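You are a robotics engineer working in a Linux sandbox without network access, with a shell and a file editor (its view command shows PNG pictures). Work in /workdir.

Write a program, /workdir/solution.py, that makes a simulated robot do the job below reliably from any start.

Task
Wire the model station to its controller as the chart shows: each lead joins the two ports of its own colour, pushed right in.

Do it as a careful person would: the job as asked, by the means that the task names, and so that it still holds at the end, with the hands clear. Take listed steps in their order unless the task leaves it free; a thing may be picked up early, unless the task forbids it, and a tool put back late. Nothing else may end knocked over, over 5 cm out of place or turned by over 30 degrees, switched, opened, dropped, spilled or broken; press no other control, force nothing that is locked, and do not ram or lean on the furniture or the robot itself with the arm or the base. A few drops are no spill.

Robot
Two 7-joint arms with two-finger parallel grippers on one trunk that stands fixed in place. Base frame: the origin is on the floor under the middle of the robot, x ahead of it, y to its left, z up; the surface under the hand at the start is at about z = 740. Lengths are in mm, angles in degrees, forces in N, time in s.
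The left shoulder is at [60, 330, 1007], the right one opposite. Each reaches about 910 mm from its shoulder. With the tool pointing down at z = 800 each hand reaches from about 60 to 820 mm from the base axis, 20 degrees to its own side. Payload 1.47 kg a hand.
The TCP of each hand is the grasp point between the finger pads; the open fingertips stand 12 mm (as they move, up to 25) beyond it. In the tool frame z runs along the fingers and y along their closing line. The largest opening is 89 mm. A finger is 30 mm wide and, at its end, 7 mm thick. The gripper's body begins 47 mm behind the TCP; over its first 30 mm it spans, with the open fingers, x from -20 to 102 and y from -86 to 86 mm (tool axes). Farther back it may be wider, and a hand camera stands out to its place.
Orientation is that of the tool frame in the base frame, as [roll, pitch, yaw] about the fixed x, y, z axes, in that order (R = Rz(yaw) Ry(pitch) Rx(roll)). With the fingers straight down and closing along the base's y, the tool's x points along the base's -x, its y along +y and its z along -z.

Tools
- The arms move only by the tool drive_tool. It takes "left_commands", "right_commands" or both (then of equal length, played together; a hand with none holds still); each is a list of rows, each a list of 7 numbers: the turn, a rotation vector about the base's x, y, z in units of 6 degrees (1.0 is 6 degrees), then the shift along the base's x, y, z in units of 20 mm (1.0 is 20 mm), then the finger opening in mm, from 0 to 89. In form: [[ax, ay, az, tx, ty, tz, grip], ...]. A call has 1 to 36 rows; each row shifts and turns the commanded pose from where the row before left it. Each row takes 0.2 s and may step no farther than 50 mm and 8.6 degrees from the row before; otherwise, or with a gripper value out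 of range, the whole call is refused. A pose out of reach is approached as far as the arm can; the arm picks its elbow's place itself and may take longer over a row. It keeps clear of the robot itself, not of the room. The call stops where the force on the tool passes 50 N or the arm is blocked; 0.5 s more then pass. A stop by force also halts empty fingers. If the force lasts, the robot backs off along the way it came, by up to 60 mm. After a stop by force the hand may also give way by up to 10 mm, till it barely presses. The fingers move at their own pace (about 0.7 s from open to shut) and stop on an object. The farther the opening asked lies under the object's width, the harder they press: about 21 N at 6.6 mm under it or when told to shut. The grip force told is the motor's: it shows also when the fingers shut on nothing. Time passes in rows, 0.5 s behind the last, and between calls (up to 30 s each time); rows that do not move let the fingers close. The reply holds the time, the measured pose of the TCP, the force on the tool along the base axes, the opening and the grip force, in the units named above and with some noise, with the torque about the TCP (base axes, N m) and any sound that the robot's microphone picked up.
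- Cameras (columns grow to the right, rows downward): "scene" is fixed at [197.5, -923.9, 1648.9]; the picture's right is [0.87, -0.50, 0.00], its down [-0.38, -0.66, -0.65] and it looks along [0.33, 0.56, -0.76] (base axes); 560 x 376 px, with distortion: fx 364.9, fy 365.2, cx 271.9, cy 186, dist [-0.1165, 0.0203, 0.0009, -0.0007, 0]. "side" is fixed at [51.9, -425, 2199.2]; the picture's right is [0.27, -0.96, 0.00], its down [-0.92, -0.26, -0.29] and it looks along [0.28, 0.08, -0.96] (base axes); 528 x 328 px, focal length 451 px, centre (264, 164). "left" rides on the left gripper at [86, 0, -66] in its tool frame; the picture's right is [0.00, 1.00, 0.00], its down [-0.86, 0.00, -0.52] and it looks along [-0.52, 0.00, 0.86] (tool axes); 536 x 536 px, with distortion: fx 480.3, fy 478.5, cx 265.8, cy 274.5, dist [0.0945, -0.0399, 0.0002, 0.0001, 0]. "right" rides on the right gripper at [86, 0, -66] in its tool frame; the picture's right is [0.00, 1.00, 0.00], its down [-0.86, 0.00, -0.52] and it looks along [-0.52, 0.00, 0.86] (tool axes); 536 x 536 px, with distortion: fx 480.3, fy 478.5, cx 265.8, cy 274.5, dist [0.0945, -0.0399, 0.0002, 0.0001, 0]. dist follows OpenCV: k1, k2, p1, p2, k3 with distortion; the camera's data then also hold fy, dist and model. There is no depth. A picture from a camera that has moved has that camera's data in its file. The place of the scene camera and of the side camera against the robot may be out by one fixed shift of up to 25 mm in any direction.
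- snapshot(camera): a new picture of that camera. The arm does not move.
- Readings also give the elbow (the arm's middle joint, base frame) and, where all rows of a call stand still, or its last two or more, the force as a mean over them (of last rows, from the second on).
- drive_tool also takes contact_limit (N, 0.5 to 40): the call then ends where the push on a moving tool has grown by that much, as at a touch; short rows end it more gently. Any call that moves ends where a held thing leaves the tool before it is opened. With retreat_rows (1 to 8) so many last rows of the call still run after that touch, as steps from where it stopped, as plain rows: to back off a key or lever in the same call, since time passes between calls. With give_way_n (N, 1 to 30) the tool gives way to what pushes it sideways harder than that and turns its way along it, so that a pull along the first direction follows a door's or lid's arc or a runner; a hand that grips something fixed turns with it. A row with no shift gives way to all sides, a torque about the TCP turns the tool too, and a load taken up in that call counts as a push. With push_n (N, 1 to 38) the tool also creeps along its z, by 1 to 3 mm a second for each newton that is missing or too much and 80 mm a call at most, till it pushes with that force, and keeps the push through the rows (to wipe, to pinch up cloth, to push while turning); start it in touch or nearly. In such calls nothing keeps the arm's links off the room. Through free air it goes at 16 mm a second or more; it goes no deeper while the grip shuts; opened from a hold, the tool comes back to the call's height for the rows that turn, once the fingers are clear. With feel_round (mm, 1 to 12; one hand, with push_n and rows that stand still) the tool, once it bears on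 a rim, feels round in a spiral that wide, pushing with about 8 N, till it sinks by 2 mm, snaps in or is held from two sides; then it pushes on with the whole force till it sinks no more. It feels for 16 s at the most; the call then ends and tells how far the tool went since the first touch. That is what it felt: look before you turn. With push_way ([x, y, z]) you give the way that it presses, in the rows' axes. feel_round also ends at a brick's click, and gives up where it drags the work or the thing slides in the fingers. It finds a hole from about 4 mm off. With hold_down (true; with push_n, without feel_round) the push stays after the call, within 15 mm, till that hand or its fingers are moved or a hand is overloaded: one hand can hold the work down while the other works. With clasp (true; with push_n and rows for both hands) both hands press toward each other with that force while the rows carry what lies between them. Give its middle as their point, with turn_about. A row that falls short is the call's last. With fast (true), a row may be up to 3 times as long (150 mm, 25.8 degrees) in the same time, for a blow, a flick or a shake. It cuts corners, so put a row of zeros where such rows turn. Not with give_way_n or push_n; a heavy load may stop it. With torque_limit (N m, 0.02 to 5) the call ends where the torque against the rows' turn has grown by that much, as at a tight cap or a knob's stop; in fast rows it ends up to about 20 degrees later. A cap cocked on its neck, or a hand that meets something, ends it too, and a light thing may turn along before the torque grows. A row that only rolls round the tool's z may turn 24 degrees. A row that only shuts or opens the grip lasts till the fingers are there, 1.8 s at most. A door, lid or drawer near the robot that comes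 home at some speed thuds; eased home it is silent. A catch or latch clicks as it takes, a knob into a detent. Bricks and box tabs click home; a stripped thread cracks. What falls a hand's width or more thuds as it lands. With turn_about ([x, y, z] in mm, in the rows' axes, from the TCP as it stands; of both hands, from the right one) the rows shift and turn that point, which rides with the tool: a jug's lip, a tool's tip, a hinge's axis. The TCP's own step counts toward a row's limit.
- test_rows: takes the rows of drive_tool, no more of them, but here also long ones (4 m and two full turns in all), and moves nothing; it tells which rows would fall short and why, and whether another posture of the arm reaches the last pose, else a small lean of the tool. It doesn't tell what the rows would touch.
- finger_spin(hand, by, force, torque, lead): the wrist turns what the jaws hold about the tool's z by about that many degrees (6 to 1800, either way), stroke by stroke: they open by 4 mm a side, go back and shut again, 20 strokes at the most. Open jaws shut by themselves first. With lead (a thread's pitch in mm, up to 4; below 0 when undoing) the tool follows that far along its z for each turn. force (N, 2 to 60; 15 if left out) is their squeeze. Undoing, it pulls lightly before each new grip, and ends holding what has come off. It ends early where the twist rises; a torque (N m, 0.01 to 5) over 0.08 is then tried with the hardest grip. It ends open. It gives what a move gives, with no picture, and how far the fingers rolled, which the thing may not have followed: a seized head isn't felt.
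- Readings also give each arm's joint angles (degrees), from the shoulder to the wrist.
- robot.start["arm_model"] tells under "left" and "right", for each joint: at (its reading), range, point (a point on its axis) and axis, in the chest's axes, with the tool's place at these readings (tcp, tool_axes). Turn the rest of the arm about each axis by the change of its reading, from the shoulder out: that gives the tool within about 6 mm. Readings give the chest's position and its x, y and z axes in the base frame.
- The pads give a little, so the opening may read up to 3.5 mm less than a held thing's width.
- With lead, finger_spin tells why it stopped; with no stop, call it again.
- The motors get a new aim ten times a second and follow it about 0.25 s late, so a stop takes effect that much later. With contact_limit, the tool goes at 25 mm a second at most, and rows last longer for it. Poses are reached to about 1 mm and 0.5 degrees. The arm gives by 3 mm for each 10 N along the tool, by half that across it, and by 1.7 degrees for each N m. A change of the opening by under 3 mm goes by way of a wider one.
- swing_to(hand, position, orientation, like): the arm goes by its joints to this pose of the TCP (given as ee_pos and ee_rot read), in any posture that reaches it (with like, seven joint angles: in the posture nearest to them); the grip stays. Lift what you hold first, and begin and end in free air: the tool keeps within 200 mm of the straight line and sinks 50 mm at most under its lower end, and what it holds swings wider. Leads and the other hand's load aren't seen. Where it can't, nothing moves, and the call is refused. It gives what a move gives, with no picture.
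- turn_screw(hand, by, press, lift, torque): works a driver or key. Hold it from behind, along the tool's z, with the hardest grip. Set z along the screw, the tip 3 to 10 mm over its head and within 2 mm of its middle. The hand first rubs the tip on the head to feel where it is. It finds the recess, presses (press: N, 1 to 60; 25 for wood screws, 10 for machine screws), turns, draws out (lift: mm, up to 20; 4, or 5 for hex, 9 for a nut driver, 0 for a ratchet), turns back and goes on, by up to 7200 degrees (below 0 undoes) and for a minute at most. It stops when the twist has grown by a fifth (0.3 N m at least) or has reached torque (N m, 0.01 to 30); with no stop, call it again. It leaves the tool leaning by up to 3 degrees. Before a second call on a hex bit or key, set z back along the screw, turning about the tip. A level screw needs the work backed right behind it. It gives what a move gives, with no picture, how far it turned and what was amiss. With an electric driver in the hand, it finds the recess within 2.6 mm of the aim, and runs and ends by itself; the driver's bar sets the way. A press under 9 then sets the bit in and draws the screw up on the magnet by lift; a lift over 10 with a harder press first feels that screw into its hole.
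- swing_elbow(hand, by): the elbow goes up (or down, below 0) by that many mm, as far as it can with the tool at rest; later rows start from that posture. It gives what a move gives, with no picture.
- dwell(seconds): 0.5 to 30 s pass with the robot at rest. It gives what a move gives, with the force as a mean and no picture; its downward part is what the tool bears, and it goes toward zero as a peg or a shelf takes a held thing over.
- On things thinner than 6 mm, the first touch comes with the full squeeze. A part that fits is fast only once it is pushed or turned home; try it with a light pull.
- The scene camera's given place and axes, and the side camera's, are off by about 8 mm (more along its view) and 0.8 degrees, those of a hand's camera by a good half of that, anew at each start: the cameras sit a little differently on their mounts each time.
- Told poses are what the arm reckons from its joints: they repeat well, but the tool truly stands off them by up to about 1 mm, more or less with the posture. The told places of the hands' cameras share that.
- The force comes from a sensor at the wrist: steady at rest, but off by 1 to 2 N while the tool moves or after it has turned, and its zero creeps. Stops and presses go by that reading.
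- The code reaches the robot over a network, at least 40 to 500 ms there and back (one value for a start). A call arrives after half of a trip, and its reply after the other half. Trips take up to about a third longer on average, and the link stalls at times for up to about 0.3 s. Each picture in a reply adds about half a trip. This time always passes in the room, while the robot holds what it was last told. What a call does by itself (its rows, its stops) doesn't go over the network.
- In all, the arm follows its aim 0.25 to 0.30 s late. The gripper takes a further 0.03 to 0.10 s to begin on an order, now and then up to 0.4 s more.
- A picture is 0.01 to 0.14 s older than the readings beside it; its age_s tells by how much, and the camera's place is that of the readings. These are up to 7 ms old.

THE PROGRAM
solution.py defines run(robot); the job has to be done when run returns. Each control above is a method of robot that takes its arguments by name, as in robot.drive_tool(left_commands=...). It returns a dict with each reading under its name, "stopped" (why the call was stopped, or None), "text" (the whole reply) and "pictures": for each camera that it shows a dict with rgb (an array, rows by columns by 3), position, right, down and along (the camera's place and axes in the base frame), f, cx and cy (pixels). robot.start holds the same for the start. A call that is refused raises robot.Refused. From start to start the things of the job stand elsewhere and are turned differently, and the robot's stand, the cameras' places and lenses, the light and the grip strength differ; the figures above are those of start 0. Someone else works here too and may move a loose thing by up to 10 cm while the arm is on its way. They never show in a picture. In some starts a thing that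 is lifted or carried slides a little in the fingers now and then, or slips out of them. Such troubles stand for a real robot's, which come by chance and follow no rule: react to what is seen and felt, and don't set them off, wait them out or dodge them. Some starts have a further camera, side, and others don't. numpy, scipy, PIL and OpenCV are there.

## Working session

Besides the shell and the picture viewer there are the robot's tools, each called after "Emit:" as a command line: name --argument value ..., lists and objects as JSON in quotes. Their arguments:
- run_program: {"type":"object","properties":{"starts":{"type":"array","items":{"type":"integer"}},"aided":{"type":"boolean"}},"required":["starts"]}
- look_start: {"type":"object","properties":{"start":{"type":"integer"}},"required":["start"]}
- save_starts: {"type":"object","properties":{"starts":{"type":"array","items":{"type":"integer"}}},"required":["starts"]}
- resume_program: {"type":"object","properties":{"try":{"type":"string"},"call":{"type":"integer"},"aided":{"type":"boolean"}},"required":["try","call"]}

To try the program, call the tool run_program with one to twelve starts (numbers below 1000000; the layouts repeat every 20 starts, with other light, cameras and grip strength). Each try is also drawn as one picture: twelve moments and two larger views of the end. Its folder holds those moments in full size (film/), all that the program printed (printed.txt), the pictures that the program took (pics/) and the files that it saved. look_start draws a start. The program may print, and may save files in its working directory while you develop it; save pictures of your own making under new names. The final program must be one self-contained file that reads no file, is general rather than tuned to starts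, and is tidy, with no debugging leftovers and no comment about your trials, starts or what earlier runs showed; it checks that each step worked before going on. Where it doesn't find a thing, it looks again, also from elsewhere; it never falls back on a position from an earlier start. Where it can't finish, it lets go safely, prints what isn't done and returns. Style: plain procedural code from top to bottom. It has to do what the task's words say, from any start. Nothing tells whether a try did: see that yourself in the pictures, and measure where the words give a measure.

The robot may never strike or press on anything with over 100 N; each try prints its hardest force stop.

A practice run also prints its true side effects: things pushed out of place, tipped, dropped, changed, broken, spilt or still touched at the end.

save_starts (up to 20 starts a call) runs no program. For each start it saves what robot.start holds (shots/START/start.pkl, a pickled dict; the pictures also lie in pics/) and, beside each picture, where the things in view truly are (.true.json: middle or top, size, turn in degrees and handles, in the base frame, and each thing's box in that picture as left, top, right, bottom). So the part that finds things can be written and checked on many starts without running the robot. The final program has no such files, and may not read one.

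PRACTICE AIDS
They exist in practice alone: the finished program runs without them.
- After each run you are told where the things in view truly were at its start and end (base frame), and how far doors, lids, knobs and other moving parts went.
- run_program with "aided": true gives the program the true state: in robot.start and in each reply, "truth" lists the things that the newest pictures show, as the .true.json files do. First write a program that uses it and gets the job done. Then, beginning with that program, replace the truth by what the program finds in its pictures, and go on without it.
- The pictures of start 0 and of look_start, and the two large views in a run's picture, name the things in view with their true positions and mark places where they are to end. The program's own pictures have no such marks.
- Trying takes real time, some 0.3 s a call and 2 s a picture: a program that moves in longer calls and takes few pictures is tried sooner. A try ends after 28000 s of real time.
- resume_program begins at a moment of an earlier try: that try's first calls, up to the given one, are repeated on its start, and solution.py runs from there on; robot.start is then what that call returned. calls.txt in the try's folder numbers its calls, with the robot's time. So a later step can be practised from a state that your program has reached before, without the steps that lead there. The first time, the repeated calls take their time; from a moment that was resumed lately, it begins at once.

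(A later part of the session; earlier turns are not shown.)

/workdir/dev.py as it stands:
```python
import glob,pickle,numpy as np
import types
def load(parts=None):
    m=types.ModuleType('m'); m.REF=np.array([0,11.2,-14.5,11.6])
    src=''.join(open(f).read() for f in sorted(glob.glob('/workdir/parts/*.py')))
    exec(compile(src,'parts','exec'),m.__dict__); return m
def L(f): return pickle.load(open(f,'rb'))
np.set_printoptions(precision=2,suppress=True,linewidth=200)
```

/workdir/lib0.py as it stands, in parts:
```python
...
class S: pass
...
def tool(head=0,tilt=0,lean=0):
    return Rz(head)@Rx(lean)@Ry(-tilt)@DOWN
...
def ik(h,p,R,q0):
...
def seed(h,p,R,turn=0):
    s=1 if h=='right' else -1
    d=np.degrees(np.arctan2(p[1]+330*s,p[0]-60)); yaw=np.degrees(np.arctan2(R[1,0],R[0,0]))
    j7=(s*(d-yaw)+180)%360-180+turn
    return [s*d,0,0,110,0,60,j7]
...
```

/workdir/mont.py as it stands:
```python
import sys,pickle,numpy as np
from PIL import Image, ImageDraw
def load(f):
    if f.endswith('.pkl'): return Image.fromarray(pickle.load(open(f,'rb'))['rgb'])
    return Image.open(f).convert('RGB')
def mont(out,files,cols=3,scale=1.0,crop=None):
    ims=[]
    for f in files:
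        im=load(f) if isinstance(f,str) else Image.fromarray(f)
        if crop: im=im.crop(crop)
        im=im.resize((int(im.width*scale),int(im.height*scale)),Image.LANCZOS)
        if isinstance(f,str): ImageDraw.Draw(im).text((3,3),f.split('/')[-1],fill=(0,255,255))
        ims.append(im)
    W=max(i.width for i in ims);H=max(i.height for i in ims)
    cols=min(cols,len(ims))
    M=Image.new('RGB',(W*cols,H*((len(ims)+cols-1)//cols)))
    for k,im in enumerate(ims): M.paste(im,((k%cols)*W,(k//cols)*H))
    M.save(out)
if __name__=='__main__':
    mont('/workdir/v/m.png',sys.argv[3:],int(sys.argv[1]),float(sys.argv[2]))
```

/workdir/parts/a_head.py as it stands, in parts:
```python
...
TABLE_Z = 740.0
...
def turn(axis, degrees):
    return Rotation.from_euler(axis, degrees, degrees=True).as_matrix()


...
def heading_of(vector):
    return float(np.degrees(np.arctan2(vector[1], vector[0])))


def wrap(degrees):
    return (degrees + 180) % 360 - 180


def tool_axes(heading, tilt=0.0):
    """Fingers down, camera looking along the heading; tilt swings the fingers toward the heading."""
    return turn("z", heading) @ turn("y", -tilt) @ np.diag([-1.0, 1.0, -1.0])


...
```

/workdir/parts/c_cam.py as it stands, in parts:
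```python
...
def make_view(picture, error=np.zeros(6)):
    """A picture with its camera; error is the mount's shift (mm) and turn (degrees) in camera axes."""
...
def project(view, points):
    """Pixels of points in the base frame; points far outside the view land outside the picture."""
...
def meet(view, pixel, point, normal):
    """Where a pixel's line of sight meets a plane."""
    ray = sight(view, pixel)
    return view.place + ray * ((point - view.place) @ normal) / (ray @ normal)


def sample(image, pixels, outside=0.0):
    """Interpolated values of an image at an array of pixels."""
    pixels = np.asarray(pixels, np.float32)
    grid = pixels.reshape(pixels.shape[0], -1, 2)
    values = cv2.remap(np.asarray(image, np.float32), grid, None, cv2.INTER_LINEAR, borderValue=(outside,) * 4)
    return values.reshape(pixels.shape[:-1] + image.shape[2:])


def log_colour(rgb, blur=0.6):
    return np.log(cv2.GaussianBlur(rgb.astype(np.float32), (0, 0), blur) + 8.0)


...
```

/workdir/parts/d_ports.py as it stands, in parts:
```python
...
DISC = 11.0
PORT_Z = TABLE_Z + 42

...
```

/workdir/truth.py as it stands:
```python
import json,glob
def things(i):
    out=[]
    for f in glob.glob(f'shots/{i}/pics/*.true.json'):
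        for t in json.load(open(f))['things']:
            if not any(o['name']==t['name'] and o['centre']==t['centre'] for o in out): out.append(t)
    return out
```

View /workdir/v/m.png

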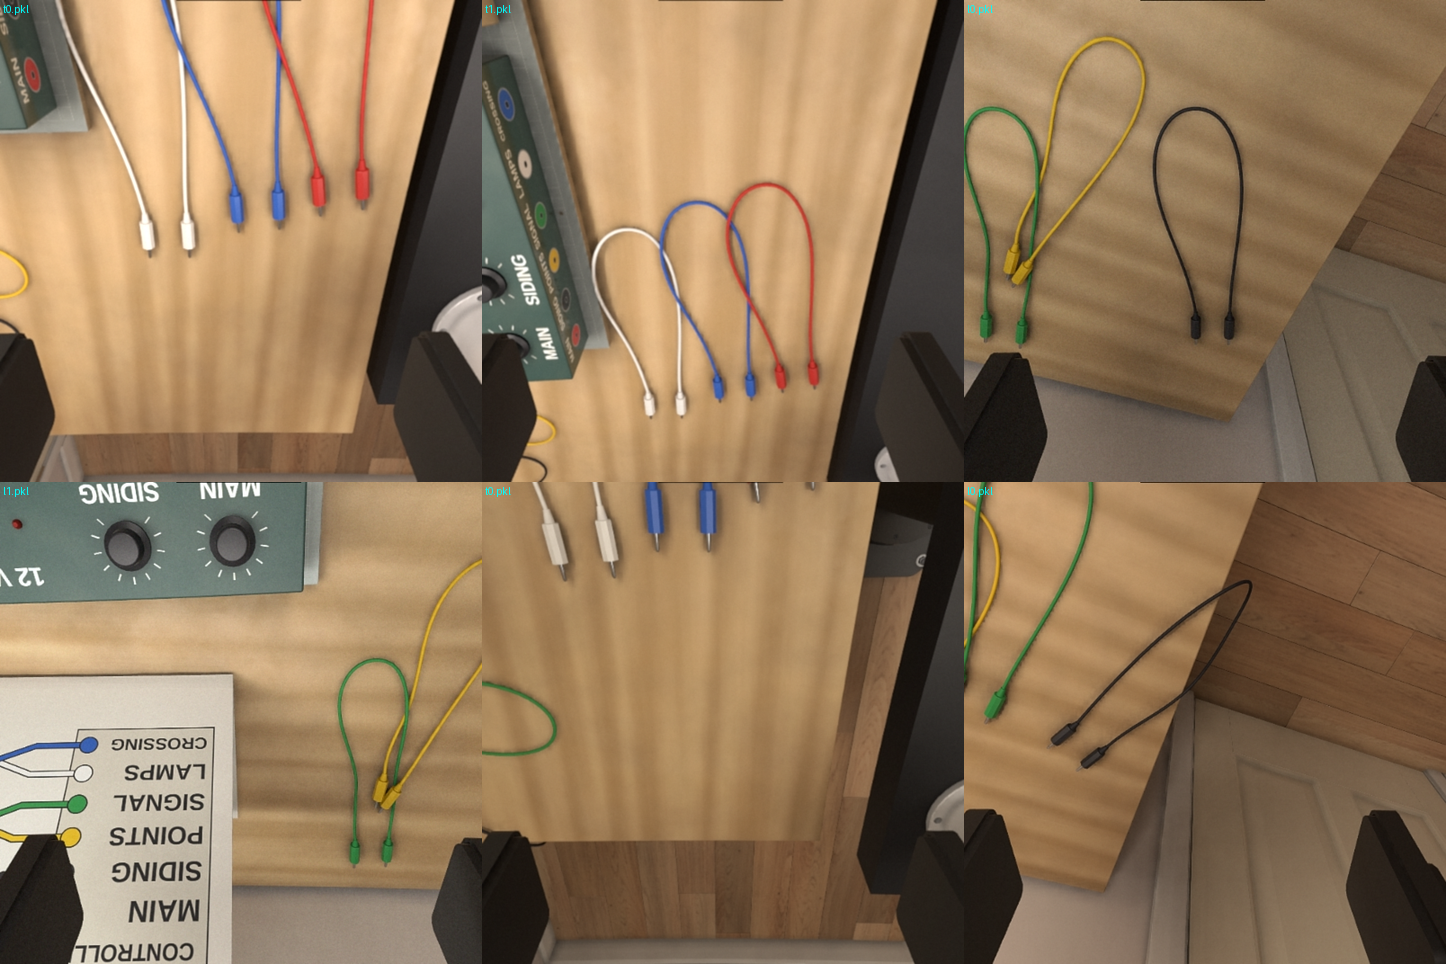

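```bash
cd /workdir && cut -c1-330 runs/005_start20/log.txt | head -42; python3 - <<'E'
from dev import *
s=L('shots/0/start.pkl')
for h in ('left','right'):
    m=s['arm_model'][h]; print({k:np.round(v,2).tolist() for k,v in m.items()})
P=L('ports.pkl')
from truth import things
for st,(e,p,_) in P.items():
    print(st,p[0].round(),[ (t['name'][:3],(np.array(t['centre'][:2])-p[0][:2]).round().tolist()) for t in things(st) if 'plug' in t['name']])
E
python3 mont.py 3 0.8 runs/003_start0/a2.pkl runs/003_start0/a4.pkl runs/003_start0/a5.pkl runs/003_start0/a6.pkl runs/003_start0/a0.pkl runs/003_start0/a9.pkl
```

```text
ik [ 29.  -4.   0. 137.   0.  47. 115.] 0.0 44
swing t 6.2 [418.9, -132.5, 880.0] [-179.9, 0.0, -86.0] F [0.5, -0.1, -0.3] w 88.9 0.2 q [34.1, -4.4, -5.2, 137.4, -0.6, 46.9, 115.3] None
shut t 10.7 [419.0, -132.7, 766.2] [-179.8, 0.1, -85.9] F [0.1, -0.3, -0.2] w 12.2 23.8 q [27.8, 11.4, 0.9, 141.8, -0.3, 26.5, 114.8] None
carry t 16.3 [442.1, -405.7, 849.9] [-179.7, 0.1, -154.8] F [0.2, -0.2, 0.1] w 11.9 23.5 q [4.2, -4.8, -15.4, 143.4, -2.2, 40.9, 145.3] None
ik [ -8.   1.  -3. 139.   0.  40. 168.] 0.0 7
swing t 17.8 [467.4, -405.5, 840.0] [179.8, 0.2, -178.2] F [-0.1, -0.1, 0.0] w 12.2 24.0 q [3.9, 1.1, -14.4, 138.9, 0.8, 39.8, 167.1] None
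 t 19.2 [472.5, -405.5, 801.2] [-179.8, -0.1, -178.1] F [0.1, -0.2, 0.2] w 11.9 23.9 q [3.8, 7.6, -13.9, 139.1, 2.9, 33.7, 165.7] None
feel t 24.8 [494.1, -406.3, 801.8] [-179.9, -2.7, -178.1] F [0.1, -0.3, -0.8] w 12.2 23.8 q [3.9, 12.2, -13.6, 132.1, 3.6, 38.7, 165.8] stopped in row 3 (right hand): it sank and bears again, or is held from two sides; the commanded pose is now the measured one
   >> ["right joints allow a turn about the tool's z of: [10.0, -350.0]", 'the right tool went since the first touch: [6.9, 0.1, 1.0]', 'heard: snap', 'stopped in row 3 (right hand): it sank and bears again, or is held from two sides; the commanded pose is now the measured one']
pull t 26.2 [494.0, -406.2, 801.7] [-179.8, -2.4, -178.1] F [6.2, -0.6, -3.4] w 12.2 23.6 q [4.0, 12.0, -13.7, 132.4, 3.5, 38.2, 165.9] None
   >> ["right joints allow a turn about the tool's z of: [10.0, -350.0]"]
back t 27.5 [494.0, -406.2, 801.7] [-179.8, -2.5, -178.1] F [3.1, -0.4, -1.7] w 12.2 24.1 q [4.0, 12.1, -13.7, 132.3, 3.5, 38.4, 165.9] None
open t 28.7 [493.7, -406.2, 801.6] [-179.8, -2.5, -178.1] F [0.2, 0.0, 0.0] w 24.1 0.0 q [4.0, 12.1, -13.7, 132.3, 3.5, 38.4, 165.9] None
up t 30.3 [493.0, -406.0, 861.4] [-179.8, -2.4, -178.1] F [0.5, 0.0, -0.3] w 24.1 0.0 q [4.7, 4.5, -14.5, 130.0, 0.6, 48.0, 167.9] None
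ik [  0. -41.   0. 133.   0.  88.  90.] 0.0 48
swing t 33.5 [329.7, -330.3, 1080.3] [-179.9, 0.0, -89.8] F [0.8, -0.4, -0.5] w 24.1 0.0 q [-1.0, -40.8, 0.7, 133.1, 0.4, 87.7, 89.3] None
ik [ 31. -11.   0. 144.   0.  47. 115.] 0.0 37
swing t 35.8 [378.2, -135.6, 879.9] [179.8, -0.2, -83.8] F [0.1, -0.3, -0.1] w 24.1 0.1 q [30.1, -11.1, 1.4, 144.2, 0.2, 47.1, 115.2] None
shut t 40.0 [378.7, -135.7, 765.8] [180.0, 0.1, -83.9] F [0.3, -0.3, 0.1] w 11.9 23.8 q [29.4, 6.4, 1.9, 149.2, -0.3, 24.3, 115.4] None
carry t 49.3 [455.6, -772.5, 850.1] [-179.8, 0.2, -179.7] F [0.3, 0.1, 0.2] w 12.2 24.3 q [-21.1, 34.9, -33.4, 94.7, 22.1, 56.9, 117.8] None
ik [-46.  34.   0.  91.   0.  55. 132.] 0.0 43
swing t 51.0 [479.4, -771.0, 840.4] [179.9, 0.1, -177.9] F [0.4, -0.2, 0.0] w 12.2 24.1 q [-44.5, 34.1, -2.4, 90.9, 1.8, 55.0, 130.4] None
 t 52.5 [484.1, -771.1, 800.6] [179.9, 0.0, -178.1] F [-0.1, -0.4, 0.0] w 12.2 23.7 q [-43.8, 38.2, -2.9, 91.2, 2.4, 50.7, 130.5] None
feel t 58.1 [507.6, -772.1, 801.5] [179.3, -2.5, -178.5] F [-1.7, -0.3, 0.7] w 12.2 24.1 q [-41.4, 43.1, -3.9, 82.3, 1.6, 57.0, 133.4] stopped in row 3 (right hand): it sank and bears again, or is held from two sides; the commanded pose is now the measured one
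   >> ["right joints allow a turn about the tool's z of: [60.0, -340.0]", 'the right tool went since the first touch: [6.7, 0.1, 0.9]', 'heard: snap', 'stopped in row 3 (right hand): it sank and bears again, or is held from two sides; the commanded pose is now the measured one']
pull t 59.5 [507.5, -772.0, 801.4] [179.5, -2.2, -178.6] F [4.9, -3.0, -2.6] w 12.2 23.7 q [-41.4, 42.8, -3.8, 82.8, 1.7, 56.4, 133.4] None
   >> ["right joints allow a turn about the tool's z of: [60.0, -340.0]"]
back t 61.5 [507.5, -772.1, 801.4] [179.3, -2.4, -178.5] F [1.6, 1.1, 0.0] w 12.2 23.8 q [-41.4, 43.0, -3.8, 82.3, 1.7, 56.9, 133.2] None
push12 t 63.1 [508.1, -772.5, 801.3] [178.8, -3.3, -178.5] F [-14.1, 7.7, 5.9] w 12.2 23.8 q [-41.2, 44.2, -4.1, 80.3, 1.6, 58.9, 133.4] None
ease t 64.6 [507.9, -772.4, 801.1] [179.2, -2.8, -178.3] F [-3.5, 4.4, 2.2] w 12.2 24.1 q [-41.1, 43.5, -4.2, 81.5, 1.7, 57.6, 133.1] None
open t 67.0 [508.8, -771.6, 801.1] [179.1, -2.8, -178.2] F [0.3, -0.1, 0.3] w 24.1 0.0 q [-41.0, 43.5, -4.2, 81.6, 1.8, 57.6, 133.1] None
up t 68.6 [510.8, -772.3, 861.4] [179.4, -2.6, -178.7] F [0.2, 0.0, -0.1] w 24.1 0.1 q [-40.3, 39.3, -5.1, 78.5, 2.0, 64.7, 133.4] None
ik [-52.  15.   0.  76.   0.  89.  38.] 0.0 79
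swing t 72.0 [400.1, -760.0, 1099.7] [-179.8, -0.2, -90.0] F [0.2, -0.1, -0.3] w 24.1 0.1 q [-55.1, 15.2, 4.2, 76.1, -1.1, 88.6, 39.0] None
ik [-50. -35.   0. 130.   0.  85. 130.] 0.0 45
swing t 75.3 [249.4, -559.5, 1080.1] [-179.9, -0.1, 179.8] F [0.2, 0.0, 0.1] w 24.1 0.1 q [-50.8, -35.2, 0.3, 129.7, 0.1, 85.4, 129.6] None
ik [ 22.   3.   0. 128.   0.  48.   4.] 0.0 53
swing t 79.2 [480.3, 161.3, 879.4] [-179.8, 0.2, -18.1] F [-4.0, -5.3, -2.3] w 88.9 0.0 q [33.2, 3.5, -11.4, 128.2, 0.7, 48.5, 3.3] None
ik [ 22.   3.   0. 128.   0.  48. -86.] 0.0 53
swing t 82.5 [480.2, 160.8, 880.1] [-180.0, 0.0, -108.2] F [-2.6, -3.3, -1.7] w 88.9 0.0 q [29.1, 3.4, -7.2, 128.3, 0.5, 48.4, -86.6] None
touch t 87.5 [479.7, 161.1, 764.6] [-179.8, -0.2, -107.6] F [-0.3, -0.1, 0.7] w 23.4 0.3 q [27.4, 17.7, -5.4, 132.7, 3.6, 29.6, -88.4] stopped in row 10 (left hand): the force on the tool changed by as much as was asked; the commanded pose now lies on the row's line, as far along as the tool got
shut t 90.0 [479.6, 161.3, 765.5] [-179.8, -0.2, -107.6] F [-0.3, -0.3, 0.0] w 2.4 24.2 q [27.4, 17.5, -5.3, 132.7, 3.6, 29.6, -88.4] NoneTraceback (most recent call last):
  File "<stdin>", line 4, in <module>
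    return _wrapfunc(a, 'round', decimals=decimals, out=out)
    return _wrapit(obj, method, *args, **kwds)
    result = getattr(arr, method)(*args, **kwds)
numpy._core._exceptions._UFuncOutputCastingError: Cannot cast ufunc 'multiply' output from dtype('float64') to dtype('bool') with casting rule 'same_kind'
```

View /workdir/v/m.png

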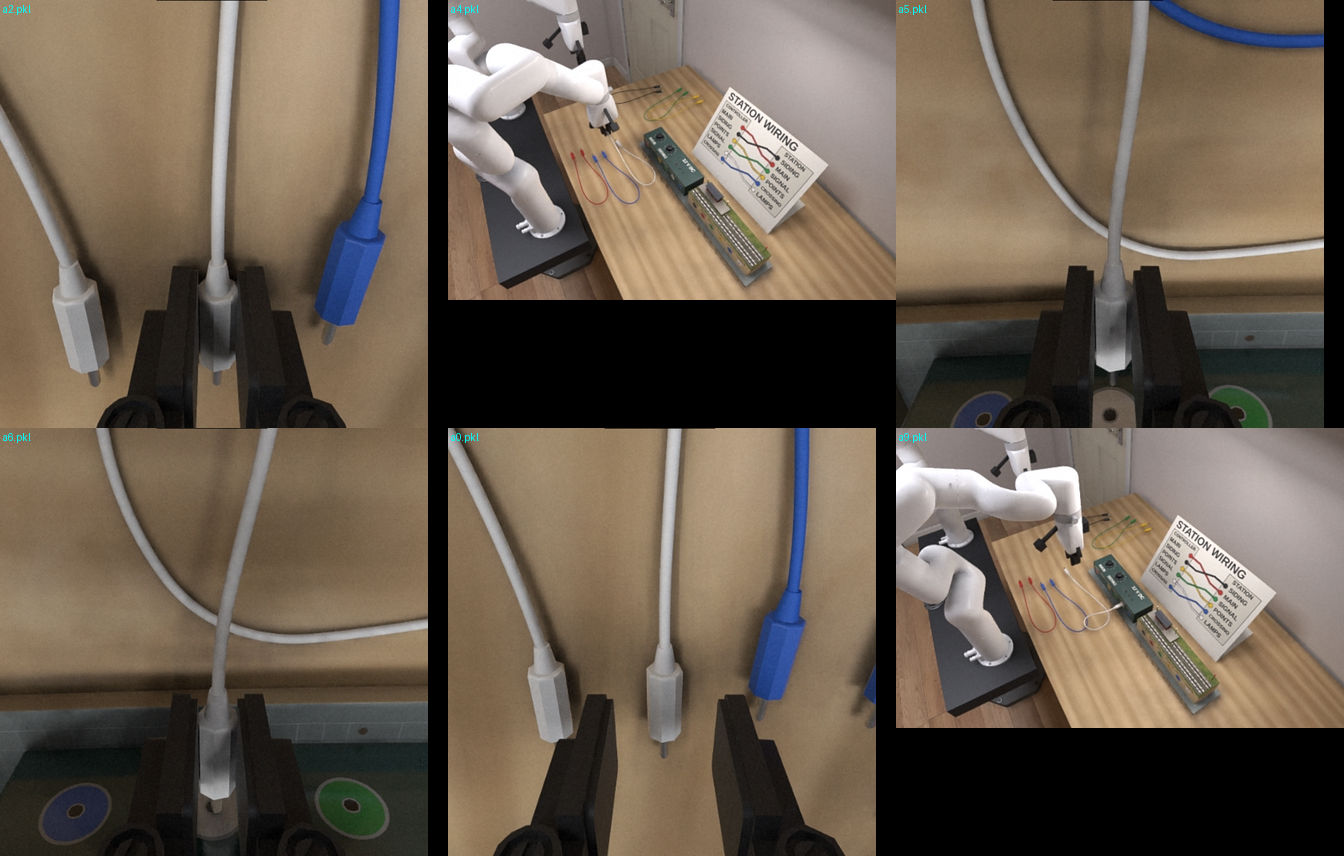

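```bash
cd /workdir && python3 - <<'E'
from dev import *
s=L('shots/0/start.pkl')
for h in ('left','right'):
    m=s['arm_model'][h]; print(m)
print({k:type(v).__name__ for k,v in s.items()})
P=L('ports.pkl')
from truth import things
for st,(e,p,_) in P.items():
    print(st,p[0].round(),' '.join('%s(%d,%d)'%(t['name'][:3],*(np.array(t['centre'][:2])-p[0][:2])) for t in things(st) if 'plug' in t['name']))
E
ls runs/005_start20; head -c 1500 runs/005_start20/calls.txt
```

```text
{'at': [39.84, -13.02, -1.47, 115.5, -0.34, 77.49, -141.5], 'range': [[-175.0, 175.0], [-116.0, 118.0], [-175.0, 175.0], [-3.0, 181.0], [-175.0, 175.0], [-95.0, 178.0], [-175.0, 175.0]], 'point': [[60.0, 330.0, 0.0], [60.0, 330.0, 0.0], [9.3, 372.3, 285.5], [49.4, 340.6, 297.3], [324.6, 122.4, 298.9], [324.6, 122.4, 298.9], [384.1, 75.1, 202.0]], 'axis': [[0.0, 0.0, -1.0], [0.6407, 0.7678, 0.0], [0.173, -0.1443, -0.9743], [0.6213, 0.7836, -0.0058], [-0.7643, 0.6075, 0.2162], [0.6223, 0.7828, 0.0], [-0.0004, 0.0003, 1.0]], 'slides': [False, False, False, False, False, False, False], 'tcp': [384.2, 75.0, 52.2], 'tool_axes': [[-1.0, -0.0003, -0.0004], [-0.0003, 1.0, -0.0003], [0.0004, -0.0003, -1.0]]}
{'at': [81.58, -30.23, -47.72, 119.97, -22.27, 82.02, -138.55], 'range': [[-175.0, 175.0], [-116.0, 118.0], [-175.0, 175.0], [-3.0, 181.0], [-175.0, 175.0], [-95.0, 178.0], [-175.0, 175.0]], 'point': [[60.0, -330.0, 0.0], [60.0, -330.0, 0.0], [38.4, -475.9, 253.2], [81.3, -451.4, 270.9], [363.0, -243.1, 294.7], [363.0, -243.1, 294.7], [420.4, -193.2, 197.8]], 'axis': [[0.0, 0.0, 1.0], [-0.9892, 0.1464, 0.0], [-0.0737, -0.498, 0.864], [-0.5719, 0.7309, 0.3725], [0.7446, 0.6531, -0.1382], [-0.6597, 0.7515, -0.0032], [0.0026, -0.0019, -1.0]], 'slides': [False, False, False, False, False, False, False], 'tcp':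 [420.8, -193.4, 48.0], 'tool_axes': [[-1.0, 0.0029, -0.0026], [0.0029, 1.0, -0.0019], [0.0026, -0.0019, -1.0]]}
{'stopped': 'NoneType', 'text': 'str', 'clock': 'float', 'left_ee_pos': 'list', 'left_ee_rot': 'list', 'left_ft_force': 'list', 'left_ft_torque': 'list', 'left_width': 'float', 'left_gripper_force': 'float', 'left_joint angles': 'list', 'left_elbow': 'list', 'right_ee_pos': 'list', 'right_ee_rot': 'list', 'right_ft_force': 'list', 'right_ft_torque': 'list', 'right_width': 'float', 'right_gripper_force': 'float', 'right_joint angles': 'list', 'right_elbow': 'list', 'chest position': 'list', 'chest axes': 'list', 'pictures': 'dict', 'arm_model': 'dict'}
0 [ 506. -222.  780.] yel(357,181) yel(352,142) red(-275,127) red(-235,124) blu(-201,68) blu(-161,69) whi(-128,92) whi(-88,96) bla(234,345) bla(222,307)
2 [492.  58. 781.] yel(331,159) yel(320,147) blu(-186,120) blu(-146,123) whi(-98,153) whi(-58,153) bla(328,402) bla(341,365) gre(419,172) gre(423,132)
4 [ 509. -126.  780.] yel(225,107) yel(214,68) red(-278,120) red(-242,138) blu(-200,138) blu(-160,139) whi(-119,124) whi(-79,123) bla(333,407) bla(329,367)
5 [516.  -1. 780.] yel(218,163) yel(196,130) red(-247,56) blu(-210,76) blu(-170,75) whi(-86,120) whi(-47,115) bla(254,356) bla(257,317) gre(357,149)
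7 [ 520. -142.  780.] yel(324,218) yel(341,182) red(-284,83) red(-246,94) blu(-210,104) blu(-170,103) whi(-86,160) whi(-51,141) bla(214,365) bla(218,326)
14 [517.   7. 780.] yel(261,116) yel(254,76) red(-284,71) red(-245,80) blu(-206,71) blu(-166,70) whi(-136,59) whi(-96,57) bla(232,338) bla(228,298)
18 [575. -31. 780.] yel(273,137) yel(259,100) red(-286,18) red(-247,26) blu(-214,59) blu(-174,59) whi(-136,79) whi(-97,81) bla(232,336) bla(212,299)
19 [520.  81. 782.] yel(357,203) yel(355,163) red(-287,107) red(-247,105) blu(-209,102) blu(-169,103) whi(-124,80) whi(-85,83) bla(314,384) bla(298,346)
a.pkl
as.pkl
b.pkl
bs.pkl
calls.txt
end.pkl
film
film.png
l0.pkl
l1.pkl
l2.pkl
l3.pkl
l4.pkl
l5.pkl
log.txt
mid.pkl
pics
printed.txt
solution.py
1 6.2 s swing_to
2 8.0 s drive_tool
3 9.4 s drive_tool
4 10.7 s drive_tool
5 12.7 s drive_tool
6 16.3 s drive_tool
7 17.8 s swing_to
8 19.2 s drive_tool
9 19.6 s snapshot
10 24.8 s drive_tool
11 26.2 s drive_tool
12 27.5 s drive_tool
13 28.7 s drive_tool
14 30.3 s drive_tool
15 30.6 s snapshot
16 33.5 s swing_to
17 33.7 s snapshot
18 35.8 s swing_to
19 37.2 s drive_tool
20 38.6 s drive_tool
21 40.0 s drive_tool
22 42.0 s drive_tool
23 49.3 s drive_tool
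24 51.0 s swing_to
25 52.5 s drive_tool
26 52.9 s snapshot
27 58.1 s drive_tool
28 59.5 s drive_tool
29 61.5 s drive_tool
30 63.1 s drive_tool
31 64.6 s drive_tool
32 67.0 s drive_tool
33 68.6 s drive_tool
34 68.9 s snapshot
35 72.0 s swing_to
36 72.3 s snapshot
37 75.3 s swing_to
38 79.2 s swing_to
39 79.5 s snapshot
40 82.5 s swing_to
41 84.1 s drive_tool
42 84.4 s snapshot
43 87.5 s drive_tool
44 88.5 s drive_tool
45 90.0 s drive_tool
46 92.8 s drive_tool
47 93.1 s snapshot
48 96.3 s drive_tool
49 96.6 s snapshot
50 101.5 s drive_tool
51 101.8 s snapshot
52 105.2 s drive_tool
53 109.2 s drive_tool
54 110.4 s drive_tool
55 112.2 s drive_tool
56 115.0 s swing_to
57 115.4 s snapshot
```

```bash
cd /workdir && sed -i 's/^PORT_Z = TABLE_Z + 42/PORT_Z = TABLE_Z + 40/' parts/d_ports.py && cat > parts/b_move.py <<'E'
# ---------------------------------------------------------------- arms

SIDE = {"right": 1, "left": -1}
OPEN = 89.0


def command(rig, control, **arguments):
    reply = getattr(rig.robot, control)(**arguments)
    rig.now.update(reply)
    return reply


def position_of(rig, hand):
    return np.array(rig.now[hand + "_ee_pos"], float)


def axes_of(rig, hand):
    return turn("xyz", rig.now[hand + "_ee_rot"])


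def force_on(rig, hand):
    return np.array(rig.now[hand + "_ft_force"], float)


def width_of(rig, hand):
    return rig.now[hand + "_width"]


def arm_pose(rig, hand, angles):
    """The TCP and the tool's axes at these joint angles, and how they change with each angle."""
    model = rig.model[hand]
    pivots, spindles = np.array(model["point"]), np.array(model["axis"])
    turns = Rotation.from_rotvec(spindles * (angles - model["at"])[:, None], degrees=True).as_matrix()
    axes, origin = np.array(rig.now["chest axes"]).T, np.array(rig.now["chest position"])
    for joint in range(7):
        pivot = pivots[joint].copy()
        pivots[joint], spindles[joint] = origin + axes @ pivot, axes @ spindles[joint]
        axes = axes @ turns[joint]
        origin = pivots[joint] - axes @ pivot
    position = origin + axes @ model["tcp"]
    slope = np.radians(np.hstack([np.cross(spindles, position - pivots), 200 * spindles]).T)
    return position, axes @ np.array(model["tool_axes"]).T, slope


def posture(rig, hand, position, heading, tilt=0.0):
    """Easy joint angles for a pose and their strain, or None. Headings a full turn apart wind the wrist differently."""
    model = rig.model[hand]
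    low, high = np.array(model["range"]).T
    low[3] = max(low[3], 25)
    bearing = heading_of(position - np.array(model["point"][0]))
    angles = np.array([SIDE[hand] * bearing, 0, 0, 110, 0, 60, SIDE[hand] * (bearing - heading + 180)])
    if abs(angles[6]) > high[6] + 50:
        return None
    wanted = tool_axes(heading, tilt)
    for _ in range(40):
        reached, axes, slope = arm_pose(rig, hand, angles)
        off = np.append(position - reached, 200 * Rotation.from_matrix(wanted @ axes.T).as_rotvec())
        excess = angles - np.clip(angles, low + 18, high - 18)
        stiffness = 0.0001 * np.array([0, 0, 1, 0, 1, 0, 0]) + 0.002 * (excess != 0)
        pull = 0.0001 * np.array([0, 0, 1, 0, 1, 0, 0]) * angles + 0.002 * excess
        change = np.linalg.solve(slope.T @ slope + np.diag(stiffness + 0.0002), slope.T @ off - pull)
        angles = angles + change * min(1, 15 / np.abs(change).max())
        if np.abs(change).max() < 0.1:
            break
    if np.linalg.norm(off) > 2 or (angles < low + 6).any() or (angles > high - 6).any():
        return None
    return SimpleNamespace(angles=angles, strain=abs(angles[2]) + abs(angles[4]) + 3 * np.abs(excess).sum())


def windings(heading):
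    return [wrap(heading) + turns for turns in (-360, 0, 360)]


def easiest_winding(rig, hand, position, heading, tilt=0.0):
    """The winding of a heading that this hand takes most easily from where it is, or None."""
    spin = rig.now[hand + "_joint angles"][6]
    options = [(posture(rig, hand, position, wound, tilt), wound) for wound in windings(heading)]
    options = [(found.strain + 0.2 * abs(found.angles[6] - spin), wound) for found, wound in options if found]
    return min(options)[1] if options else None


def drive(rig, hand, position, axes=None, opening=None, step=25.0, **options):
    """Move the tool in a straight line; tells whether it got there without a stop."""
    if opening is not None:
        rig.opening[hand] = float(opening)
    shift = position - position_of(rig, hand)
    spin = np.zeros(3) if axes is None else Rotation.from_matrix(axes @ axes_of(rig, hand).T).as_rotvec(degrees=True)
    count = int(min(36, 1 + max(np.linalg.norm(shift) / step, np.linalg.norm(spin) / 6)))
    row = [*(spin / count / 6).tolist(), *(shift / count / 20).tolist(), rig.opening[hand]]
    return not command(rig, "drive_tool", **{hand + "_commands": [row] * count}, **options)["stopped"]


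def keep_still(rig, hand, rows=1, opening=None, **options):
    if opening is not None:
        rig.opening[hand] = float(opening)
    return command(rig, "drive_tool", **{hand + "_commands": [[0.0] * 6 + [rig.opening[hand]]] * rows}, **options)


def rise(rig, hand, height):
    position = position_of(rig, hand)
    if position[2] < height - 5:
        drive(rig, hand, np.append(position[:2], height))


def swing(rig, hand, position, heading, tilt=0.0):
    """Take the tool through free air to a pose with this winding; tells whether it got there."""
    found = None if heading is None else posture(rig, hand, position, heading, tilt)
    if not found:
        return False
    orientation = Rotation.from_matrix(tool_axes(heading, tilt)).as_euler("xyz", degrees=True)
    try:
        command(rig, "swing_to", hand=hand, position=position.tolist(), orientation=orientation.tolist(),
                like=found.angles.tolist())
    except rig.robot.Refused:
        return False
    return np.linalg.norm(position_of(rig, hand) - position) < 10


def park(rig, hand):
    """Put an arm away, high up at its own side."""
    place = np.array([250.0, -560.0 * SIDE[hand], TABLE_Z + 340])
    if np.linalg.norm(position_of(rig, hand) - place) > 20:
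        rise(rig, hand, TRAVEL_Z)
        swing(rig, hand, place, 30 if hand == "right" else 120)


def take_turn(rig, hand):
    """Make room for one arm to work."""
    park(rig, "left" if hand == "right" else "right")
    rise(rig, hand, TRAVEL_Z)


E
cat >> parts/a_head.py <<'E'
E
sed -i 's/^TABLE_Z = 740.0/TABLE_Z = 740.0\nTRAVEL_Z = TABLE_Z + 140/' parts/a_head.py
cat > t_ik.py <<'E'
from dev import *
import time
m=load()
s=L('shots/0/start.pkl')
rig=m.SimpleNamespace(now=s,model=s['arm_model'])
t=time.time();n=0
for h in m.HANDS:
  for hd in (0,360):
    for x in (470,555):
        out=''
        for y in range(100,-800,-50):
            f=m.posture(rig,h,np.array([x,y,801.]),hd);n+=1
            out+=' %4s'%('-' if not f else int(f.strain))
        print(h,hd,x,out)
print(' '*11,''.join(' %4d'%y for y in range(100,-800,-50)))
print((time.time()-t)/n)
for y in (-150,-100,-50): print(y,m.posture(rig,'right',np.array([500,y,801.]),0))
for r in (150,180,210,240,650,680,700,720,740): print(r,m.posture(rig,'right',np.array([60+r,-330,766.]),90),m.posture(rig,'right',np.array([60+r,-330,880.]),90) is None)
E
python3 t_ik.py
```

```text
right 0 470     -    -    -    -  173  156  142  129  115   97   62   29    1    0    0    0    0    0
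right 0 555     -    -    -    -    -  145  127  111   93   75   54   34   14    0    0    0    0    0
right 360 470     0    0    0    0    0    0   23   55   91  112  126  139  153  169    -    -    -    -
right 360 555     0    0    0    0    0   10   30   50   71   90  107  124  141    -    -    -    -    -
left 0 470     0    0    0    0    0    0    0    0    -    -    -    -    -    -    -    -    -    -
left 0 555     0    0    0    0    0    0    -    -    -    -    -    -    -    -    -    -    -    -
left 360 470   173    -    -    -    -    -    -    -    -    -    -    -    -    -    -    -    -    -
left 360 555     -    -    -    -    -    -    -    -    -    -    -    -    -    -    -    -    -    -
              100   50    0  -50 -100 -150 -200 -250 -300 -350 -400 -450 -500 -550 -600 -650 -700 -750
0.006595407923062642
-150 namespace(angles=array([ 88.71,  43.25, -71.35, 123.06,  52.9 ,  54.48, 166.07]), strain=np.float64(151.5881689477312))
-100 namespace(angles=array([ 92.8 ,  51.94, -74.12, 117.52,  59.44,  61.58, 168.74]), strain=np.float64(168.84979571704258))
-50 None
150 None True
180 None True
210 None False
240 None False
650 namespace(angles=array([-0.03, 48.88,  0.  , 78.65,  0.01, 52.48, 90.  ]), strain=np.float64(0.005994681332886985)) False
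680 namespace(angles=array([-0.03, 55.95,  0.  , 65.85,  0.  , 58.21, 90.  ]), strain=np.float64(0.006385544940379406)) False
700 namespace(angles=array([-0.03, 62.03,  0.  , 54.74,  0.  , 63.23, 90.  ]), strain=np.float64(0.00663413267371039)) False
720 namespace(angles=array([-0.04, 71.78,  0.02, 36.82, -0.02, 71.4 , 90.01]), strain=np.float64(18.586473177764454)) True
740 None True
```

```bash
cd /workdir && cat > t_ik.py <<'E'
from dev import *
import time
m=load()
s=L('shots/0/start.pkl')
rig=m.SimpleNamespace(now=s,model=s['arm_model'])
import lib0
lib0.S.model=s['arm_model']
for r in (150,180,210,240,260,280,300,330):
    p=np.array([60+r,-330,766.]);print(r,m.posture(rig,'right',p,90), lib0.ik('right',p,lib0.tool(90),lib0.seed('right',p,lib0.tool(90))))
E
python3 t_ik.py
```

```text
150 None (array([  0.02, -55.92,   0.02, 193.77,   0.02,  42.15,  90.03]), np.float64(3.184390414804824e-13), np.float64(-12.76954714176486))
180 None (array([  0.01, -35.94,   0.02, 187.01,   0.02,  28.93,  90.02]), np.float64(5.01021737236251e-13), np.float64(-6.009629008509734))
210 None (array([  0.01, -24.7 ,   0.01, 180.97,   0.01,  23.73,  90.02]), np.float64(3.0318492162843024e-13), np.float64(0.03177147538124814))
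240 None (array([  0.01, -16.73,   0.01, 175.13,   0.  ,  21.6 ,  90.02]), np.float64(4.230314349073393e-13), np.float64(5.865981092316957))
260 namespace(angles=array([ -0.03, -12.44,  -0.  , 171.28,  -0.01,  21.16,  90.  ]), strain=np.float64(24.861141109491133)) (array([  0.01, -12.38,   0.01, 171.28,   0.  ,  21.1 ,  90.03]), np.float64(2.548652655822057e-13), np.float64(9.718429679019607))
280 namespace(angles=array([ -0.03,  -8.56,  -0.  , 167.43,  -0.01,  21.13,  90.  ]), strain=np.float64(13.313613147345952)) (array([  0.01,  -8.5 ,   0.  , 167.43,  -0.  ,  21.07,  90.03]), np.float64(3.301780497064699e-13), np.float64(13.568862517965613))
300 namespace(angles=array([ -0.03,  -5.01,  -0.01, 163.57,  -0.  ,  21.44,  90.  ]), strain=np.float64(1.8082302019082077)) (array([  0.01,  -4.96,   0.  , 163.57,  -0.  ,  21.39,  90.03]), np.float64(3.6811796659107283e-13), np.float64(17.432968233224244))
330 namespace(angles=array([ -0.03,  -0.12,  -0.01, 157.72,  -0.  ,  22.4 ,  90.  ]), strain=np.float64(0.008930461546795356)) (array([  0.01,  -0.08,   0.  , 157.72,  -0.  ,  22.36,  90.02]), np.float64(2.540760582972364e-13), np.float64(23.281356906777802))
```

```bash
cd /workdir && cat > parts/e_leads.py <<'E'
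# ---------------------------------------------------------------- leads

PLUG_Z = TABLE_Z + 6
BODY = (-17.5, 11.5)      # ends of a plug's body along its pin's way, from the plug's middle
HALF_PLUG = 25.5
HALF_WIDTH = 6.0
TINTS = {"table": (0, 0), "plain": (-0.15, -0.24), "red": (0.6, -0.15), "yellow": (0, 0.75),
         "green": (-0.75, 0.2), "blue": (-0.42, -0.62)}     # log red/green and log green/blue against the table's


def tint_of(image):
    return image[..., :2] - image[..., 1:]


def grown(mask, radius):
    """A mask widened by so many pixels."""
    return cv2.distanceTransform(np.uint8(~mask), cv2.DIST_L2, 5) <= radius


def local_mean(values, mask, radius):
    blurred = [cv2.blur(cv2.blur(np.float32(layer), (radius, radius)), (radius, radius))
               for layer in (np.where(mask, values, 0), mask)]
    return blurred[0] / np.maximum(blurred[1], 1e-4)


def top_picture(view):
    """The view laid out at the height of lying plugs, one pixel to the millimetre, and the place of its first pixel."""
    height, width = view.rgb.shape[:2]
    level = np.array([0, 0, PLUG_Z])
    corners = np.array([meet(view, (u, v), level, UP)[:2] for u in (0, width) for v in (0, 0.9 * height)])
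    origin, end = np.floor(corners.min(0)), corners.max(0)
    y, x = np.mgrid[origin[1]:end[1], origin[0]:end[0]]
    pixels = project(view, np.stack([x, y, np.full_like(x, PLUG_Z)], -1))
    pixels[pixels[..., 1] > 0.9 * height] = -9
    return sample(log_colour(view.rgb), pixels, np.nan), origin


def read_table(view, table_tint):
    """Which places of a view are bare table, and which show each colour of lead."""
    image, origin = top_picture(view)
    seen = ~np.isnan(image[..., 0])
    tint = cv2.GaussianBlur(np.nan_to_num(tint_of(image) - table_tint), (0, 0), 0.7)
    nearest = np.argmin([((tint - known) ** 2).sum(2) for known in TINTS.values()], axis=0)
    masks = {name: seen & (nearest == index) for index, name in enumerate(TINTS)}
    light = np.nan_to_num(image.mean(2))
    light -= local_mean(light, masks["table"], 31)
    plain = masks.pop("plain") & ~grown(masks["blue"] | masks["green"], 2)
    masks["white"] = plain & (local_mean(light, plain, 3) > -0.2)
    masks["black"] = plain & ~masks["white"]
    bare = masks.pop("table")
    table = ~grown(~grown(~grown(~bare, 2), 22), 20)
    return SimpleNamespace(origin=origin, seen=seen, bare=bare, masks={name: masks[name] & table for name in COLOURS})


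def plug_pattern():
    """Points around a plug that points along x, with weights that favour its colour on it and not beside it."""
    along, across = [axis.ravel() for axis in np.mgrid[-45:34:1.5, -10.5:11:1.5]]
    taper = np.interp(along, [-HALF_PLUG - 1, -HALF_PLUG, BODY[0] - 0.1, BODY[0]], [2, 2.5, 4, HALF_WIDTH])
    body = (np.abs(across) < taper) & (along > -HALF_PLUG) & (along < BODY[1] + 1)
    cable = (np.abs(across) < 2) & (along <= -HALF_PLUG)
    ahead = (along > BODY[1] + 2.5) & ((np.abs(across) > 2.5) | (along > HALF_PLUG + 2))
    beside = ((np.abs(across) > taper + 1.5) & (along > -HALF_PLUG - 6)) | ahead
    weights = 0.8 * body / body.sum() + 0.2 * cable / cable.sum() - 1.0 * beside / beside.sum()
    return np.stack([along, across], 1)[weights != 0], weights[weights != 0]


def placed(points, middles, headings):
    """Points given along and across a heading, for each middle and each heading."""
    cos, sin = np.cos(np.radians(headings))[:, None], np.sin(np.radians(headings))[:, None]
    turned = np.stack([cos * points[:, 0] - sin * points[:, 1], sin * points[:, 0] + cos * points[:, 1]], -1)
    return np.asarray(middles)[:, None, None] + turned


def find_plugs(top, colour):
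    """The plugs of a colour that lie on the table, the clearest first."""
    mask = top.masks[colour].copy()
    points, weights = plug_pattern()
    plugs, tried = [], np.zeros_like(mask)
    for _ in range(6):
        depth = cv2.distanceTransform(np.uint8(mask), cv2.DIST_L2, 5)
        thickness = cv2.GaussianBlur(depth, (0, 0), 3) * (depth > 3.4) * ~tried
        if not thickness.any():
            break
        middle = np.array(np.unravel_index(thickness.argmax(), mask.shape)[::-1], float)
        heading, soft = 0.0, cv2.GaussianBlur(np.float32(mask), (0, 0), 1.0)
        for reach, step, swivel, swivel_step in ((15, 3, 180, 10), (3, 1, 9, 3), (1, 0.5, 2, 1)):
            middles = middle + np.mgrid[-reach:reach + 0.01:step, -reach:reach + 0.01:step].reshape(2, -1).T
            headings = heading + np.arange(-swivel, swivel + 0.01, swivel_step)
            scores = sample(soft, placed(points, middles, headings)) @ weights
            best = np.unravel_index(scores.argmax(), scores.shape)
            middle, heading = middles[best[0]], headings[best[1]]
        outline = footprint(top, middle + top.origin, heading, (-HALF_PLUG, BODY[1] + 3), HALF_WIDTH + 1)
        tried |= outline
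        tried[np.unravel_index(thickness.argmax(), mask.shape)] = True
        if scores.max() > 0.5:
            mask &= ~outline
            plugs.append(SimpleNamespace(colour=colour, place=np.append(middle + top.origin, PLUG_Z),
                                         heading=wrap(heading), score=scores.max()))
    return sorted(plugs, key=lambda plug: -plug.score)


def footprint(top, place, heading, length, half_width):
    """Mask of a rectangle that lies along a heading."""
    corners = np.array([[length[0], -half_width], [length[1], -half_width],
                        [length[1], half_width], [length[0], half_width]])
    corners = placed(corners, [place[:2] - top.origin], np.array([heading]))[0, 0]
    return cv2.fillConvexPoly(np.zeros(top.seen.shape, np.uint8), np.int32(np.round(corners)), 1) > 0


E
cat > t_leads.py <<'E'
from dev import *
import time,sys,cv2
from mont import mont
from truth import things
m=load()
P=L('ports.pkl')
PAL=dict(red=(255,0,0),black=(0,0,0),yellow=(255,255,0),green=(0,200,0),white=(255,255,255),blue=(0,0,255))
def draw(top,plugs):
    im=np.full(top.seen.shape+(3,),60,np.uint8); im[top.seen]=(120,60,120); im[top.bare]=(170,140,110)
    for c in m.COLOURS: im[top.masks[c]]=PAL[c]
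    for p in plugs:
        a=p.place[:2]-top.origin; b=a+40*m.way(p.heading)[:2]
        cv2.line(im,tuple(np.int32(a)),tuple(np.int32(b)),(0,255,255),1)
        cv2.putText(im,'%d'%(100*p.score),tuple(np.int32(b)),0,0.4,(0,255,255))
    return im
if __name__=='__main__':
  ims=[]
  for st in map(int,sys.argv[1].split(',')):
    T=[t for t in things(st) if 'plug' in t['name']]
    for nm in sys.argv[2].split(','):
        pic=L(f'runs/004_start{st}/{nm}.pkl')
        v=m.make_view(pic,P[st][0] if nm[0]!='l' else np.zeros(6))
        t=time.time()
        im,o=m.top_picture(v); tint=np.nanmedian(m.tint_of(im),(0,1))
        top=m.read_table(v,tint); t1=time.time()-t
        pl=[p for c in m.COLOURS for p in m.find_plugs(top,c)]
        s=''
        for p in pl:
            tt=[x for x in T if x['name'].startswith(p.colour) and np.linalg.norm(np.array(x['centre'])-p.place)<20]
            if tt:
                d=p.place-tt[0]['centre']; s+=' %s%.2f(%.1f,%.1f,%d)'%(p.colour[:3],p.score,d@m.way(p.heading),d@m.way(p.heading+90),(p.heading-tt[0]['yaw'])%180-90)
            else: s+=' %s%.2f[%d,%d]'%(p.colour[:3],p.score,*p.place[:2])
        print(st,nm,'%.1f %.1f'%(t1,time.time()-t),s)
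        ims.append(draw(top,pl))
  mont('v/m.png',ims,int(sys.argv[3]),float(sys.argv[4]))
E
OPENBLAS_NUM_THREADS=1 python3 t_leads.py 0,2,4,5,7,14,18,19 t1,l0 4 0.62
```

```text
0 t1 0.6 2.0  red0.94(-1.9,-1.2,0) red0.93(-2.5,-0.1,3) whi0.93(-1.5,0.2,0) whi0.91(-1.4,0.7,3) blu0.89(-2.5,0.6,1) blu0.88(-1.9,1.2,4)
0 l0 0.7 1.1  whi0.70[908,306] whi0.63[947,304]
2 t1 0.3 1.6  red0.94[230,159] red0.93[269,166] bla0.75[591,233] whi0.94(4.0,-0.5,0) whi0.92(5.0,-0.7,2) whi0.63[489,104] whi0.54[609,219] whi0.52[479,-17] whi0.51[497,-227] blu0.89(2.9,-1.3,0) blu0.87(2.9,-0.9,2)
2 l0 0.4 1.5  bla0.72[821,731] bla0.67(10.2,8.1,0) bla0.66(9.0,6.6,-1) bla0.62[983,250] yel0.93(-7.2,-5.4,-8) yel0.86(1.3,7.7,-22) gre0.92(4.2,6.6,1) gre0.92(4.8,6.3,-1) whi0.64[838,539] whi0.64[815,744] whi0.64[871,690] whi0.64[880,680] whi0.56[882,653] whi0.55[863,716]
4 t1 0.2 1.3  red0.94(1.6,-0.2,1) red0.93(0.9,0.6,3) bla0.68[543,207] bla0.66[563,110] bla0.62[552,134] bla0.54[546,168] bla0.52[551,117] whi0.93(1.0,0.0,1) whi0.91(2.0,0.0,2) whi0.51[561,188] blu0.92(1.0,-0.5,1) blu0.91(0.5,-0.0,4)
4 l0 0.5 1.0  whi0.59[1111,213]
5 t1 0.3 1.8  red0.94[228,52] red0.93(-0.9,1.1,3) bla0.77[616,217] bla0.66[618,155] yel0.57[553,177] whi0.93(-0.6,0.4,1) whi0.92(-1.0,0.4,3) blu0.91(-1.0,0.5,1) blu0.89(-1.5,1.5,4)
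5 l0 0.6 1.5  bla0.50(-5.8,-2.9,2) yel0.84(-10.9,-3.5,1) whi0.69[850,475] whi0.69[761,428] whi0.69[974,364] whi0.68[991,367] whi0.65[978,404] whi0.63[814,459]
7 t1 0.3 1.8  red0.94(-0.6,-0.3,1) red0.94(-1.1,-0.2,3) bla0.73[577,229] bla0.65[598,90] bla0.62[569,194] bla0.53[574,89] bla0.51[568,155] whi0.93(1.0,-1.7,1) whi0.92(0.7,-1.3,3) blu0.90(-0.5,-0.5,2) blu0.89(-0.5,-0.5,1)
7 l0 0.9 1.5  bla0.50(3.6,0.7,-1) gre0.92[834,202] whi0.51[989,270]
14 t1 0.3 1.7  red0.94(0.1,-1.6,0) red0.93(1.8,-1.0,2) bla0.57[580,101] whi0.94(2.6,-0.8,0) whi0.93(2.5,-0.4,2) whi0.63[511,46] blu0.90(1.0,-0.5,1) blu0.90(2.5,-0.6,3)
14 l0 0.4 1.6  bla0.84[844,699] bla0.64(9.5,0.5,1) bla0.63(9.0,0.9,1) bla0.57[966,237] gre0.92[891,203] whi0.79[754,431] whi0.71[792,434] whi0.68[839,723] whi0.66[877,731] whi0.61[789,447] whi0.55[861,728]
18 t1 0.3 1.7  red0.95(1.4,-0.8,1) red0.93(1.0,-0.2,3) bla0.72[583,130] bla0.71[584,199] bla0.59[231,-102] bla0.57[601,112] whi0.93(1.0,-0.1,0) whi0.92(1.9,-0.7,2) whi0.75[622,183] whi0.70[605,183] whi0.66[215,-99] whi0.54[601,145] blu0.92(0.5,-0.0,2) blu0.88(0.5,-0.0,2)
18 l0 1.3 2.6  bla0.56(2.8,-8.2,0) bla0.52(3.6,-8.9,0) gre0.91[774,189] whi0.88[895,781] whi0.73[958,196] whi0.70[857,397] whi0.63[822,396] whi0.61[777,399] whi0.59[920,431]
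19 t1 0.3 1.7  red0.94(7.5,0.8,1) red0.93(8.5,0.5,3) bla0.76[578,225] bla0.51[574,186] whi0.93(9.3,-2.0,2) whi0.78[564,152] whi0.76[506,-225] whi0.74[517,133] whi0.71[561,113] whi0.63[513,15] blu0.90(9.0,0.2,1) blu0.89(9.5,0.3,3)
19 l0 0.5 2.2  bla0.72(4.1,3.2,0) bla0.67(4.8,2.8,2) bla0.58[979,232] bla0.57[847,697] yel0.95(4.4,2.7,1) yel0.93(5.0,2.5,3) gre0.93[897,363] gre0.90[897,324] whi0.74[881,692] whi0.72[830,702] whi0.69[891,682] whi0.66[832,529] whi0.61[864,656]
```

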